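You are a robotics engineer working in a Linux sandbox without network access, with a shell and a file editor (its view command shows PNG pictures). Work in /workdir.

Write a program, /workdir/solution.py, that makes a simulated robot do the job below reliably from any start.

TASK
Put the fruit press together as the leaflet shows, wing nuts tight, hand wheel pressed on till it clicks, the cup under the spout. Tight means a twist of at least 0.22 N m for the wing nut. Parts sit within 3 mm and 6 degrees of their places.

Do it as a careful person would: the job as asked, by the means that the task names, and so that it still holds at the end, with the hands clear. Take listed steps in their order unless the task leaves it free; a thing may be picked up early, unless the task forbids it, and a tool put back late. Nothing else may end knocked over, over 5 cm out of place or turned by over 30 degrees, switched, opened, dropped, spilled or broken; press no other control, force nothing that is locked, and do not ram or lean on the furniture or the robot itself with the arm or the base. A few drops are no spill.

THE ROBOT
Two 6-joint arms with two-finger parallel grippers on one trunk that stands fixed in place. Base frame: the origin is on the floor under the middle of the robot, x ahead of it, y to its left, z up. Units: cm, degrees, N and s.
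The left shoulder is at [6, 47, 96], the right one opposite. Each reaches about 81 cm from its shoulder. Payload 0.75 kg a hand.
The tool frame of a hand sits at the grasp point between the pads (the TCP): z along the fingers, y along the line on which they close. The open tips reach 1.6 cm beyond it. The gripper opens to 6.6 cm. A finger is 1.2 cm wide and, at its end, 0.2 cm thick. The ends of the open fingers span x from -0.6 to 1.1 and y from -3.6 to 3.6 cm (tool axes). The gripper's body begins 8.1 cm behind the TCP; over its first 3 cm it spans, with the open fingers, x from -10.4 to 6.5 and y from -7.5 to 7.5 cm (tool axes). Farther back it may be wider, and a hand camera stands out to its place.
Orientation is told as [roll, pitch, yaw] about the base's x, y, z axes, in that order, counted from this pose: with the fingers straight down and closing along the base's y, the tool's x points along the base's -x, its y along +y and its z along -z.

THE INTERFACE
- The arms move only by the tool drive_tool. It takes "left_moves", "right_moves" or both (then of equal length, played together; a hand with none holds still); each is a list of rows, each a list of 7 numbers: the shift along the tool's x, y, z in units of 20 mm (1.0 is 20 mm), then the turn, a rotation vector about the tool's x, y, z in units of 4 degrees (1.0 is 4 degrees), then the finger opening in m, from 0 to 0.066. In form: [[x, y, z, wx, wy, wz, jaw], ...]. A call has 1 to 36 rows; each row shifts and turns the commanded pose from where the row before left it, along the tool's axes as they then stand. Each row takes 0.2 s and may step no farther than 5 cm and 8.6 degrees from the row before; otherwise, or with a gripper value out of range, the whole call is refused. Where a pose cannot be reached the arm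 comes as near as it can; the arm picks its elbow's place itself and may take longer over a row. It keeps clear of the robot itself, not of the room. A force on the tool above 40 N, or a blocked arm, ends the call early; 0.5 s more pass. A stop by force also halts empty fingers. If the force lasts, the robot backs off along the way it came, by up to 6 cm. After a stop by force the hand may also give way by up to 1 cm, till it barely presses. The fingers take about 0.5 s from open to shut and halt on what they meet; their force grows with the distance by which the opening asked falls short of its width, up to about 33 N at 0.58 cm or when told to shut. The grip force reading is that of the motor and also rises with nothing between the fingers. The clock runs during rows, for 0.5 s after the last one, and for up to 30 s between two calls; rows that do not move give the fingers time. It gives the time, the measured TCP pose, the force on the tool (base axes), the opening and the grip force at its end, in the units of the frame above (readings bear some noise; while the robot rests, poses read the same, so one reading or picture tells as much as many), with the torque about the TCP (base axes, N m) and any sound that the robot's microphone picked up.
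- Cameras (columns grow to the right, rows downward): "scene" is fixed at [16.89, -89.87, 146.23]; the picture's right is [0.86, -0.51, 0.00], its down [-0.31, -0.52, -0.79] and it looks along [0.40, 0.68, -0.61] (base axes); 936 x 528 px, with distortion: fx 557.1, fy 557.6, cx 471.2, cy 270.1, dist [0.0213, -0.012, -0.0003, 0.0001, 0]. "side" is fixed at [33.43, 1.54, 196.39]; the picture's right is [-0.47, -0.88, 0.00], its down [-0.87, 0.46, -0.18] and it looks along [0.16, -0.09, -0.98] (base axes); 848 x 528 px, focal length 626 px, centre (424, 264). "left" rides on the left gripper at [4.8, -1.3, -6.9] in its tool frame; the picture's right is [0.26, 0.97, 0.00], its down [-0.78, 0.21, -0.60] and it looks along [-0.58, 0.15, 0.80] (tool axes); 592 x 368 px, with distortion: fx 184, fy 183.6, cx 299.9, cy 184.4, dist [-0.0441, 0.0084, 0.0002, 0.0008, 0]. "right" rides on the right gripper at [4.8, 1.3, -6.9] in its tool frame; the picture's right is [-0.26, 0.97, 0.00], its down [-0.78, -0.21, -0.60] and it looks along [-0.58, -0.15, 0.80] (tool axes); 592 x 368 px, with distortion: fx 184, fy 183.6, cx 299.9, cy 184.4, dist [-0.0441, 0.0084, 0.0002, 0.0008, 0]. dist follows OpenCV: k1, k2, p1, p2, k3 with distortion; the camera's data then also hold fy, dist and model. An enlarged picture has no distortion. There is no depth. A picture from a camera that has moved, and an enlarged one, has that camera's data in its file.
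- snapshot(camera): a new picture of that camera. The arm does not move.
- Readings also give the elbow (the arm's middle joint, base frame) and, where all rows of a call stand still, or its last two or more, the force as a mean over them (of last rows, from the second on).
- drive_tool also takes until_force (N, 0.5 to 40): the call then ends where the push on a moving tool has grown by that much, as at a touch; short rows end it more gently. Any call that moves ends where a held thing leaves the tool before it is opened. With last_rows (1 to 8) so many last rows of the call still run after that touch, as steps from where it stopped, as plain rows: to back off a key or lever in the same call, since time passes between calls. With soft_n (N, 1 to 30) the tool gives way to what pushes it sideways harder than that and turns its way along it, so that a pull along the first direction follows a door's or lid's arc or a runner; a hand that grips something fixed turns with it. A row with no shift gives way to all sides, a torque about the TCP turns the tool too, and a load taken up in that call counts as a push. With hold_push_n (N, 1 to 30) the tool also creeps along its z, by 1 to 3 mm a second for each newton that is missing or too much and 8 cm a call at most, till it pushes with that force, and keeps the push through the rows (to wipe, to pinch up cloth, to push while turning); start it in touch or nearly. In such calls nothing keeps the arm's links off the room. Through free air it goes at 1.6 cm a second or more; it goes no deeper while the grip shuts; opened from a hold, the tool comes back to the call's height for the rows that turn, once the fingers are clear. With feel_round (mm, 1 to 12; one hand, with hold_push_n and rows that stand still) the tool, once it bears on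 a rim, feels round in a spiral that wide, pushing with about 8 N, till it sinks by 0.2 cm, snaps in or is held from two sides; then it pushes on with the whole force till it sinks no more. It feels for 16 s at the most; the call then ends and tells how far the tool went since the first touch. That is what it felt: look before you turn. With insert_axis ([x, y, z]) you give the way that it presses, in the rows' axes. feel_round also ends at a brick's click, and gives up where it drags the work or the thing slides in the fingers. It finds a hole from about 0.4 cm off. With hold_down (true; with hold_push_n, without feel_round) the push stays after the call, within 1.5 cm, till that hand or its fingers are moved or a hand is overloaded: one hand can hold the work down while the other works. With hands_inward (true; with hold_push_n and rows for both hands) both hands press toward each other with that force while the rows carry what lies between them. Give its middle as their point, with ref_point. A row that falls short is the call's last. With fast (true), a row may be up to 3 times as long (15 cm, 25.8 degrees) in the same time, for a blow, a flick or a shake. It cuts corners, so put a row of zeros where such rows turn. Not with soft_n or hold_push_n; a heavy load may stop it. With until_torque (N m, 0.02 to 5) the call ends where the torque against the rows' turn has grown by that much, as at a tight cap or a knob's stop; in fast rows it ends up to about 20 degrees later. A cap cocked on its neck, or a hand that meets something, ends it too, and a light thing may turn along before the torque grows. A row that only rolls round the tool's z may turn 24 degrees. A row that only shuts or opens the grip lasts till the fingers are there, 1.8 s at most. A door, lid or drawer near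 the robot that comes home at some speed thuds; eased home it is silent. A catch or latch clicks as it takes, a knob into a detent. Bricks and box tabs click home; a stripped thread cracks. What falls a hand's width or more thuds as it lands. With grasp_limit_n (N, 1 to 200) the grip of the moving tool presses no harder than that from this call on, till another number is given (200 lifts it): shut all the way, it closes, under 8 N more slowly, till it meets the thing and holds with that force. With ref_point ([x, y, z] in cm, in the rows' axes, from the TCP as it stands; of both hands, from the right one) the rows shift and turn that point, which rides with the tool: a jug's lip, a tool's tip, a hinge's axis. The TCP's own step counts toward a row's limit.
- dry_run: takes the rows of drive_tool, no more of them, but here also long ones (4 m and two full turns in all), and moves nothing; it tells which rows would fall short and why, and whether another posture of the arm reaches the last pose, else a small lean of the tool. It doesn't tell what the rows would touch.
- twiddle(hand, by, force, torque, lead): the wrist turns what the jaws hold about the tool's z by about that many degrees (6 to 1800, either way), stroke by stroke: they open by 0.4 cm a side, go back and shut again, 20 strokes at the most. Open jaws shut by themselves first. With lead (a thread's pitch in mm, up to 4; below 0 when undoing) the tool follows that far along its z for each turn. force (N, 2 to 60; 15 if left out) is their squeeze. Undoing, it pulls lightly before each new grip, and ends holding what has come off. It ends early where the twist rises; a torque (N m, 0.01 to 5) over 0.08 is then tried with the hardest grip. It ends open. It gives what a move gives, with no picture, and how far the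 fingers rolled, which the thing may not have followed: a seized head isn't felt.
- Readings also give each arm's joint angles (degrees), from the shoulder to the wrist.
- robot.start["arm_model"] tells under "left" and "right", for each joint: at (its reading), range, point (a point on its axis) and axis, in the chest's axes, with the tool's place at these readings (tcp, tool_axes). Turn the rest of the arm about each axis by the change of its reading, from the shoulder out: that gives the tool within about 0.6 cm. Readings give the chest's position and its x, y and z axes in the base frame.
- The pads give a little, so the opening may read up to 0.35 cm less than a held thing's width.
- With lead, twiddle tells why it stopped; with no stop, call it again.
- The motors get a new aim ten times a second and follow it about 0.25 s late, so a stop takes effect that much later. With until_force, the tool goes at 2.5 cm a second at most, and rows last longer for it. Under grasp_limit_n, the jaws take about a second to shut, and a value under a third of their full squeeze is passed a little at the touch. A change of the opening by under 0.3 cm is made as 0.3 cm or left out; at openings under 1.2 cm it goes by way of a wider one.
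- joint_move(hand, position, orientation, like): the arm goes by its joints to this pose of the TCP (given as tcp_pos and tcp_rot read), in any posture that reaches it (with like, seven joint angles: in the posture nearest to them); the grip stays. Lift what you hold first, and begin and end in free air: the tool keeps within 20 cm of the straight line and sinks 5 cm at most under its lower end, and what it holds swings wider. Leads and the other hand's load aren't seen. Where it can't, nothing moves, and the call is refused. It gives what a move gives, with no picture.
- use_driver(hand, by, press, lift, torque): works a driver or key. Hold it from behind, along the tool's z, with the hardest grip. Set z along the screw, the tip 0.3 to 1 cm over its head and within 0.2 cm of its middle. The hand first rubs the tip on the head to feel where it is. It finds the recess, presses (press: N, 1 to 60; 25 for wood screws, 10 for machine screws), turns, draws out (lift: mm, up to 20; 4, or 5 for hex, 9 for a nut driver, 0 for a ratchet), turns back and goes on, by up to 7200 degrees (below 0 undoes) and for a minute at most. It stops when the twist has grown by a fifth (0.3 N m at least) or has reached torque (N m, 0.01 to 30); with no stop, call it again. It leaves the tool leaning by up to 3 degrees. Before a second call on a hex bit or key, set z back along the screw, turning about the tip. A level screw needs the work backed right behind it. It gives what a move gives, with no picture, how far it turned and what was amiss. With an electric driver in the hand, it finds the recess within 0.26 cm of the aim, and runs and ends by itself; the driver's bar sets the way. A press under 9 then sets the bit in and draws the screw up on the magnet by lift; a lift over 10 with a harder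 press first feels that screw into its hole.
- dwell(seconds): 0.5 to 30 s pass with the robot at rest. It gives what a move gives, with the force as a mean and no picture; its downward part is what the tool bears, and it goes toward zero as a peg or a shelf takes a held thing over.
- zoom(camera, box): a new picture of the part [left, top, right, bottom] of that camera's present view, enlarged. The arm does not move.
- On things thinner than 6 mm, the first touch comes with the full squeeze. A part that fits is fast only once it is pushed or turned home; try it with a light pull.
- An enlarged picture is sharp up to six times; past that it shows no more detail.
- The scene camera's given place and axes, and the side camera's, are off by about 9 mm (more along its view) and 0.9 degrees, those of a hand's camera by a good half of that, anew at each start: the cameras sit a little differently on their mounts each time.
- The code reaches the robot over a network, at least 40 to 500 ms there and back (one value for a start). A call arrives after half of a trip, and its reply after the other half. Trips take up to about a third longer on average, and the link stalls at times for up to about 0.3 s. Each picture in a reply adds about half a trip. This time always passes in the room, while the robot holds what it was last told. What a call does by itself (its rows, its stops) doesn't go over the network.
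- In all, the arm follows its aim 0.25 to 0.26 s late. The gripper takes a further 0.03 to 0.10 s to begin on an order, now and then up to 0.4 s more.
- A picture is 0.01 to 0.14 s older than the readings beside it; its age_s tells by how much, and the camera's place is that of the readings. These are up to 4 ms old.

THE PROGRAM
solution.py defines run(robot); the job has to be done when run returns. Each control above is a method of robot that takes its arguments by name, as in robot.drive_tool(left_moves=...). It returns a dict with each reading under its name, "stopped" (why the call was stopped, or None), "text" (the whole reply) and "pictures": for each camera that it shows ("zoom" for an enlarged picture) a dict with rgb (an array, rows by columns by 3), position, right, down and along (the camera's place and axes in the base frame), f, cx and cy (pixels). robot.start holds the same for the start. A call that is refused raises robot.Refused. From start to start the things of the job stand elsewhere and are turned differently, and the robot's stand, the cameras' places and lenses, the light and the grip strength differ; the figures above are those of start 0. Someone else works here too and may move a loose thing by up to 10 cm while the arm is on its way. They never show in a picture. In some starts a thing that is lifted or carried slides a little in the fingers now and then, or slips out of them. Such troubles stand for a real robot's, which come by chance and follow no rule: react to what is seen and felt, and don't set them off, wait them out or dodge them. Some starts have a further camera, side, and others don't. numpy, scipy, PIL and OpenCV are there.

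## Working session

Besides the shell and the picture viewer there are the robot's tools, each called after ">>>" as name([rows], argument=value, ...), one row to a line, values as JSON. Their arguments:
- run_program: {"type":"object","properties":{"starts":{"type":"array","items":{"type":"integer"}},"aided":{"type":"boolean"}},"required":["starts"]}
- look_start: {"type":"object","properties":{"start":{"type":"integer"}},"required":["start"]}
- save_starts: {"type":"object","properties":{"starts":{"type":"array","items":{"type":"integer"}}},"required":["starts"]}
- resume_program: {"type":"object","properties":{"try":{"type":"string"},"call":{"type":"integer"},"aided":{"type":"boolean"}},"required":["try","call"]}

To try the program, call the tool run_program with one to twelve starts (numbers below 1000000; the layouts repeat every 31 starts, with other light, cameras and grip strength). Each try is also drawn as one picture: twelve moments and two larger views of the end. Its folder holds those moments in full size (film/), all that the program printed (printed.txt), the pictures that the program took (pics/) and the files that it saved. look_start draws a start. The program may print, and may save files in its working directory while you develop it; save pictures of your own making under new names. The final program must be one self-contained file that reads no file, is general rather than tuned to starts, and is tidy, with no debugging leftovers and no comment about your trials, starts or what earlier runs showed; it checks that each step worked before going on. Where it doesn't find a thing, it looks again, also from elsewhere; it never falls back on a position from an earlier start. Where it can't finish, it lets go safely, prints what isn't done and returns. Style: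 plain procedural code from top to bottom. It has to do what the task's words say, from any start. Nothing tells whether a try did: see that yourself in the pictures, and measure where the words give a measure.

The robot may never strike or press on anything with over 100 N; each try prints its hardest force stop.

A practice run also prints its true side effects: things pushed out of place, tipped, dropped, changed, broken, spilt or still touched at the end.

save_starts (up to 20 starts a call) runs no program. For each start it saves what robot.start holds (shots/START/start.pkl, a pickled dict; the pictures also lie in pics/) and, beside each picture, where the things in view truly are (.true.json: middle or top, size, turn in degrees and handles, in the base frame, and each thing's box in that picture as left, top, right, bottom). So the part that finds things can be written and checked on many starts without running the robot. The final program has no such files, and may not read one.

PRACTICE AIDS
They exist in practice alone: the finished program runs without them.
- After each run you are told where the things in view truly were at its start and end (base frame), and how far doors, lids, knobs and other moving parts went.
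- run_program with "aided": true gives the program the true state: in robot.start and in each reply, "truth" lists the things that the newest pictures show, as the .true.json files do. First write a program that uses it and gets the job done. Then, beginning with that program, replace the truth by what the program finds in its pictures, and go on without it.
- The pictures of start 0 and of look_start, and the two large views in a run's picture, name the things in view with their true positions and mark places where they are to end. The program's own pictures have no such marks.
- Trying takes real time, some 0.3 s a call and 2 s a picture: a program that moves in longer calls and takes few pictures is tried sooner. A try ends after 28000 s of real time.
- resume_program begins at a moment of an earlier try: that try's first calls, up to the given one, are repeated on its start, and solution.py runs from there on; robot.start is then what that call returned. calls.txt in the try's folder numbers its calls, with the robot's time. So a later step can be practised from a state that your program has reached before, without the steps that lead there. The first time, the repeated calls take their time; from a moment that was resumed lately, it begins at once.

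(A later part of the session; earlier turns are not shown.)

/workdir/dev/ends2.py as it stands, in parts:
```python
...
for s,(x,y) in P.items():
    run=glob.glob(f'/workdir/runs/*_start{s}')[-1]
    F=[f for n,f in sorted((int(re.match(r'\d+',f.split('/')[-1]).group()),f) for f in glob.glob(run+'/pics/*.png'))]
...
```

View /workdir/pics/end0.jpg

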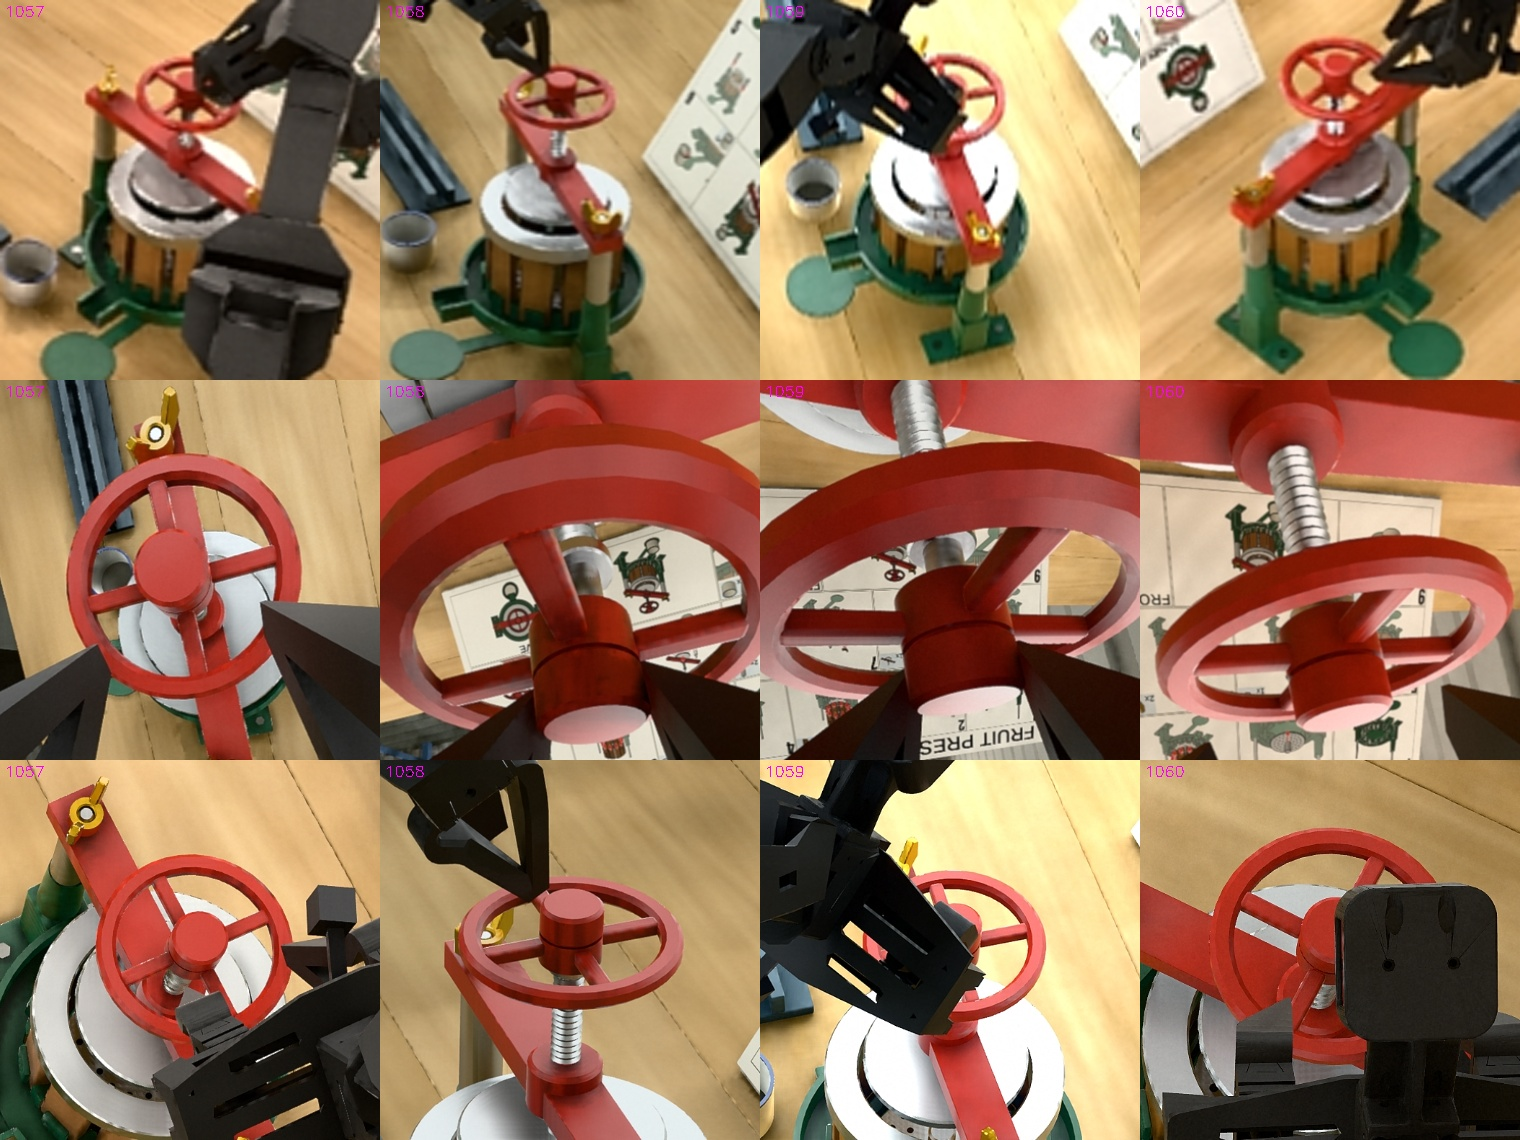

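View /workdir/runs/076_start1059/film.png

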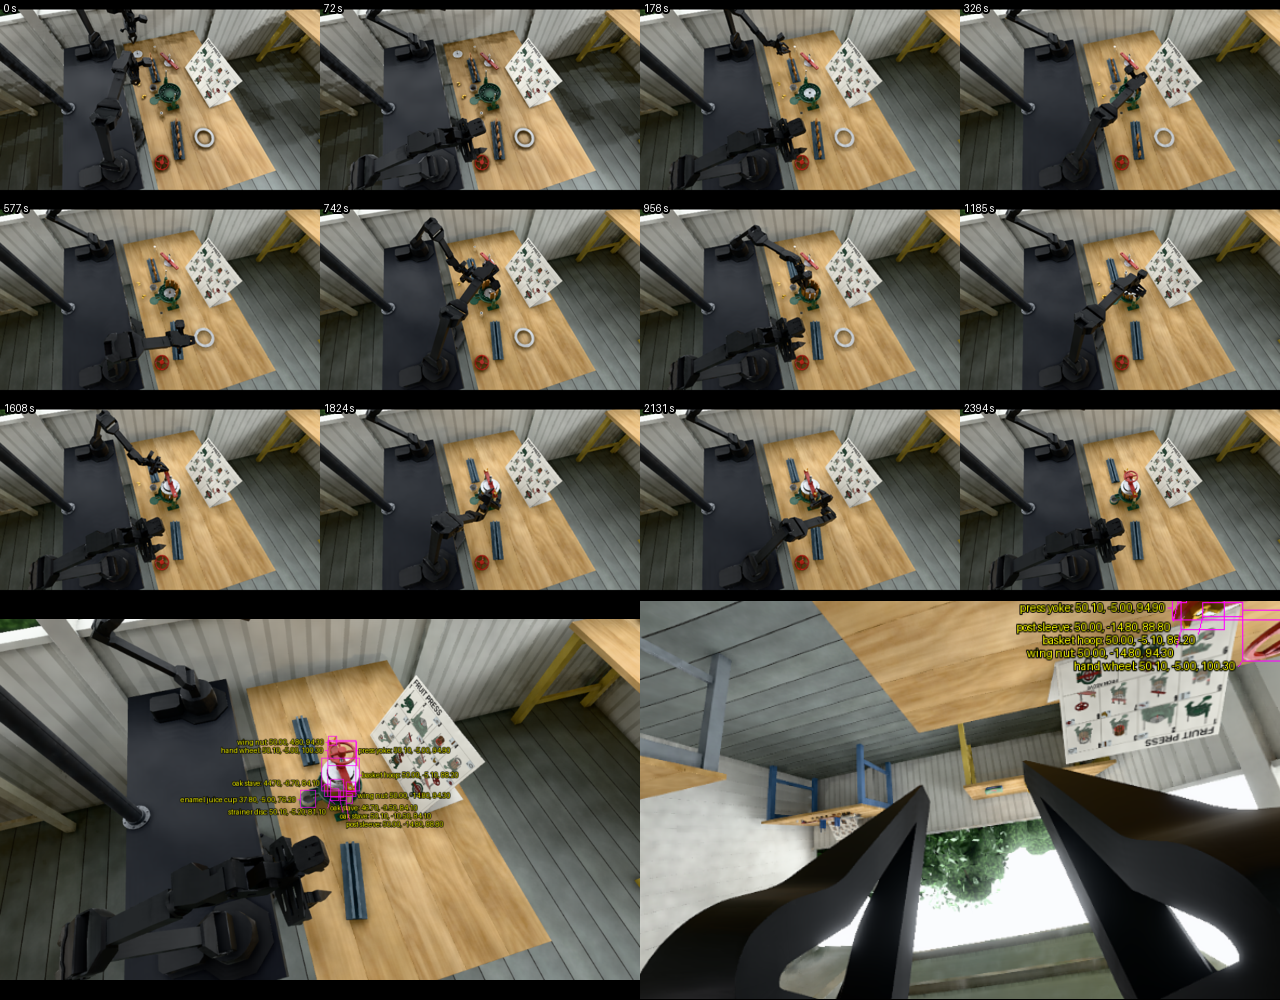

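```bash
cd /workdir/dev; python - <<'E'
import glob,cv2,numpy as np
T=[]
for s in list(range(1051,1059))+[1060]:
    f=sorted(glob.glob(glob.glob(f'/workdir/runs/*_start{s}')[-1]+'/film/*.png'))[-1]
    im=cv2.imread(f);h,w=im.shape[:2]
    im=cv2.resize(im[:,int(w*.18):int(w*.82)],(600,520),interpolation=cv2.INTER_CUBIC)
    cv2.putText(im,str(s),(5,22),0,.8,(255,0,255),2);T.append(im)
cv2.imwrite('/workdir/pics/end1.jpg',np.vstack([np.hstack(T[i:i+3]) for i in (0,3,6)]))
E
cmp /workdir/solution.py /workdir/runs/076_start1059/solution.py && echo "solution.py = tested file"
```

```text
solution.py = tested file
```

View /workdir/pics/end1.jpg

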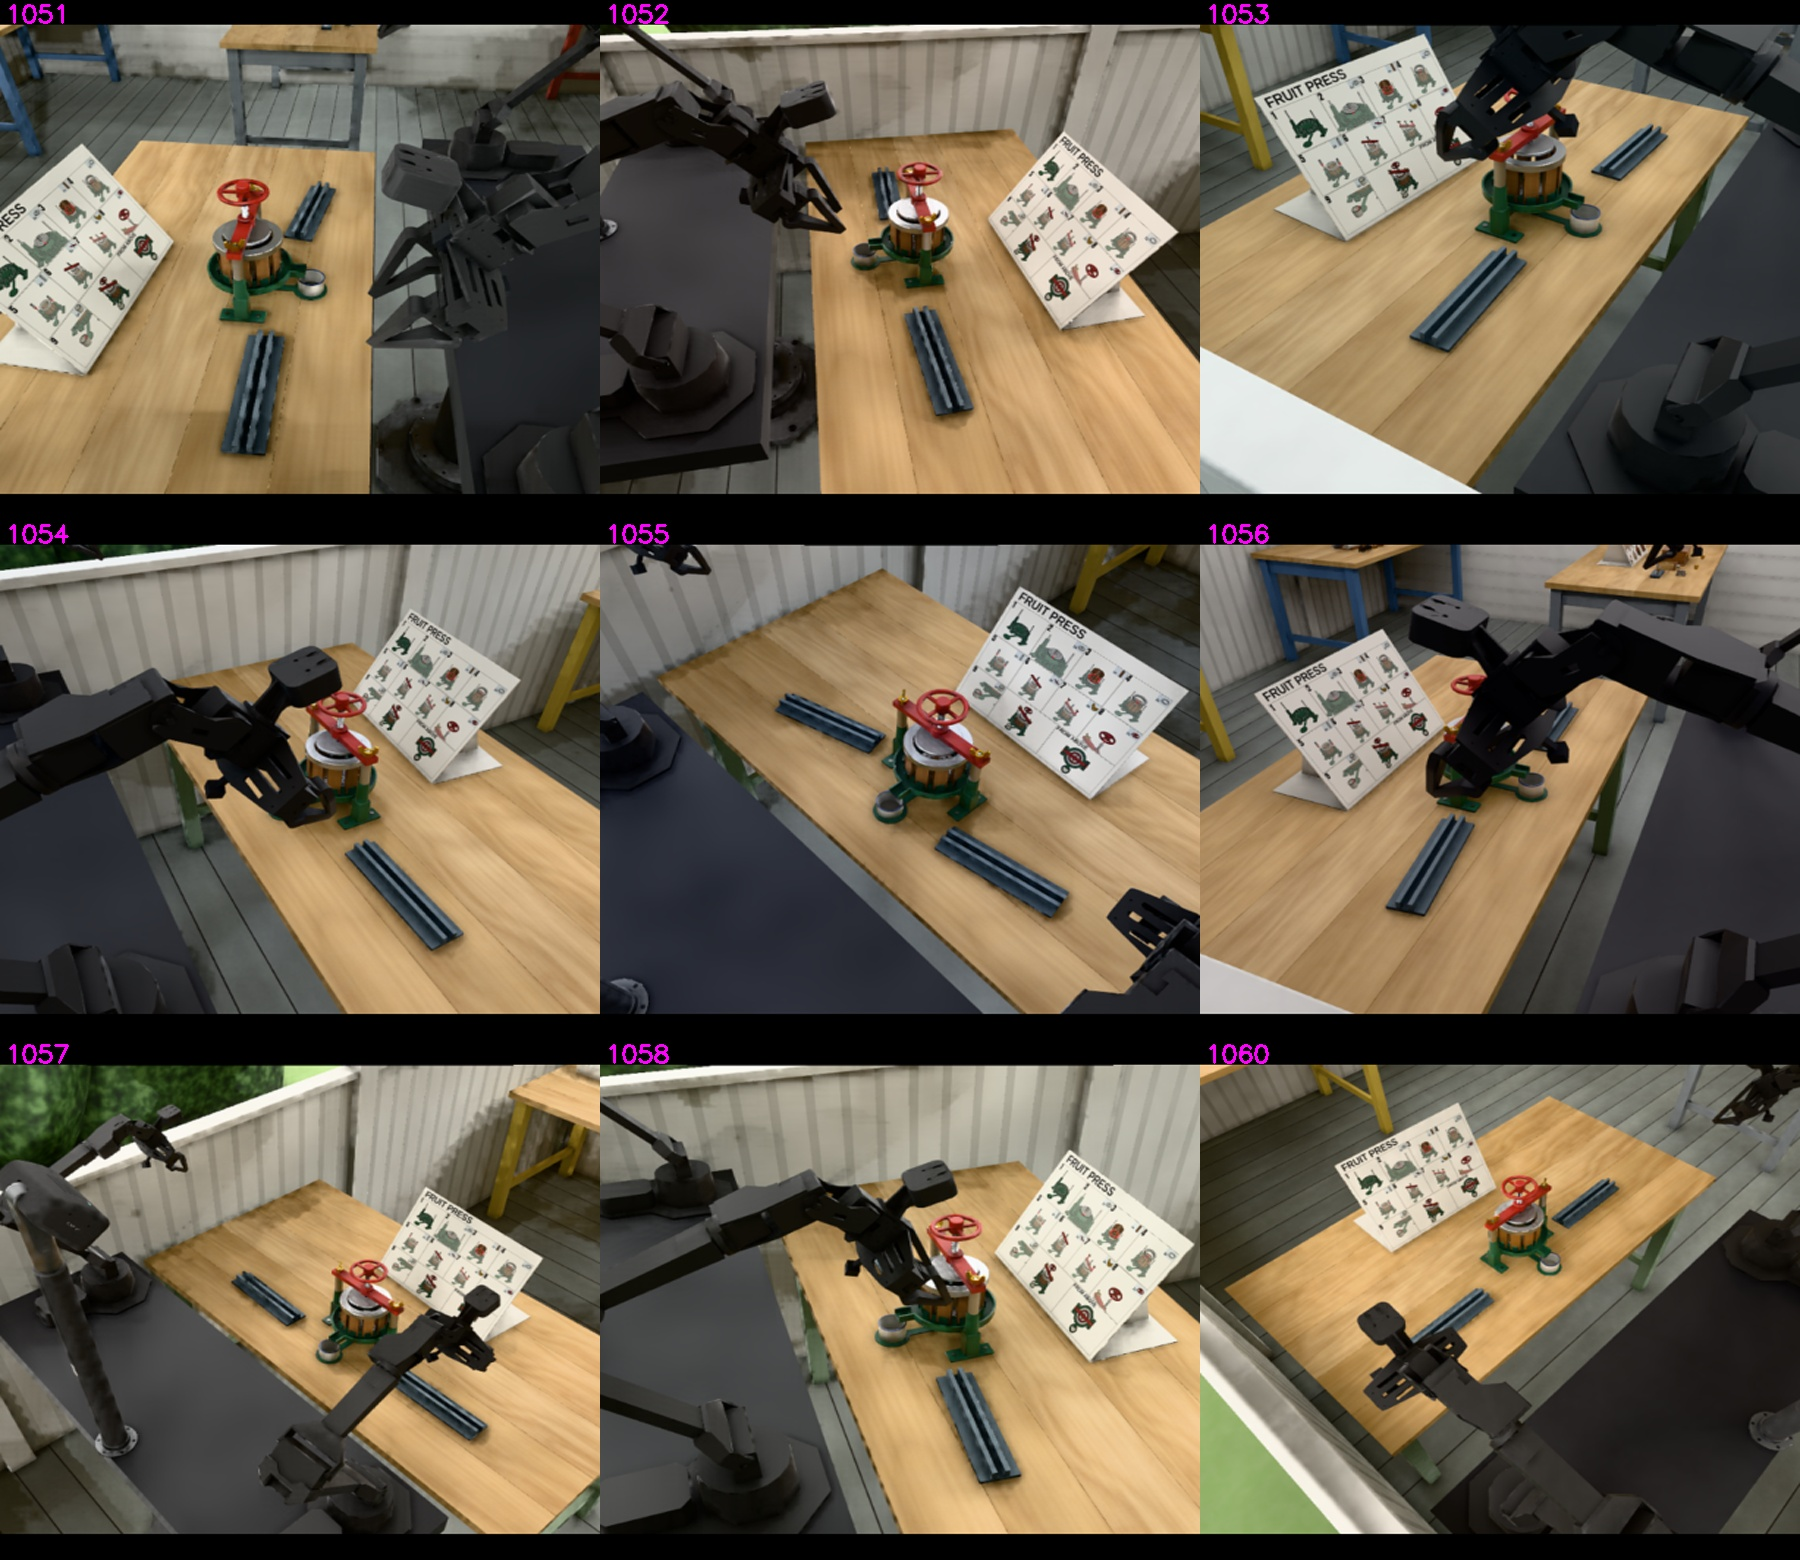

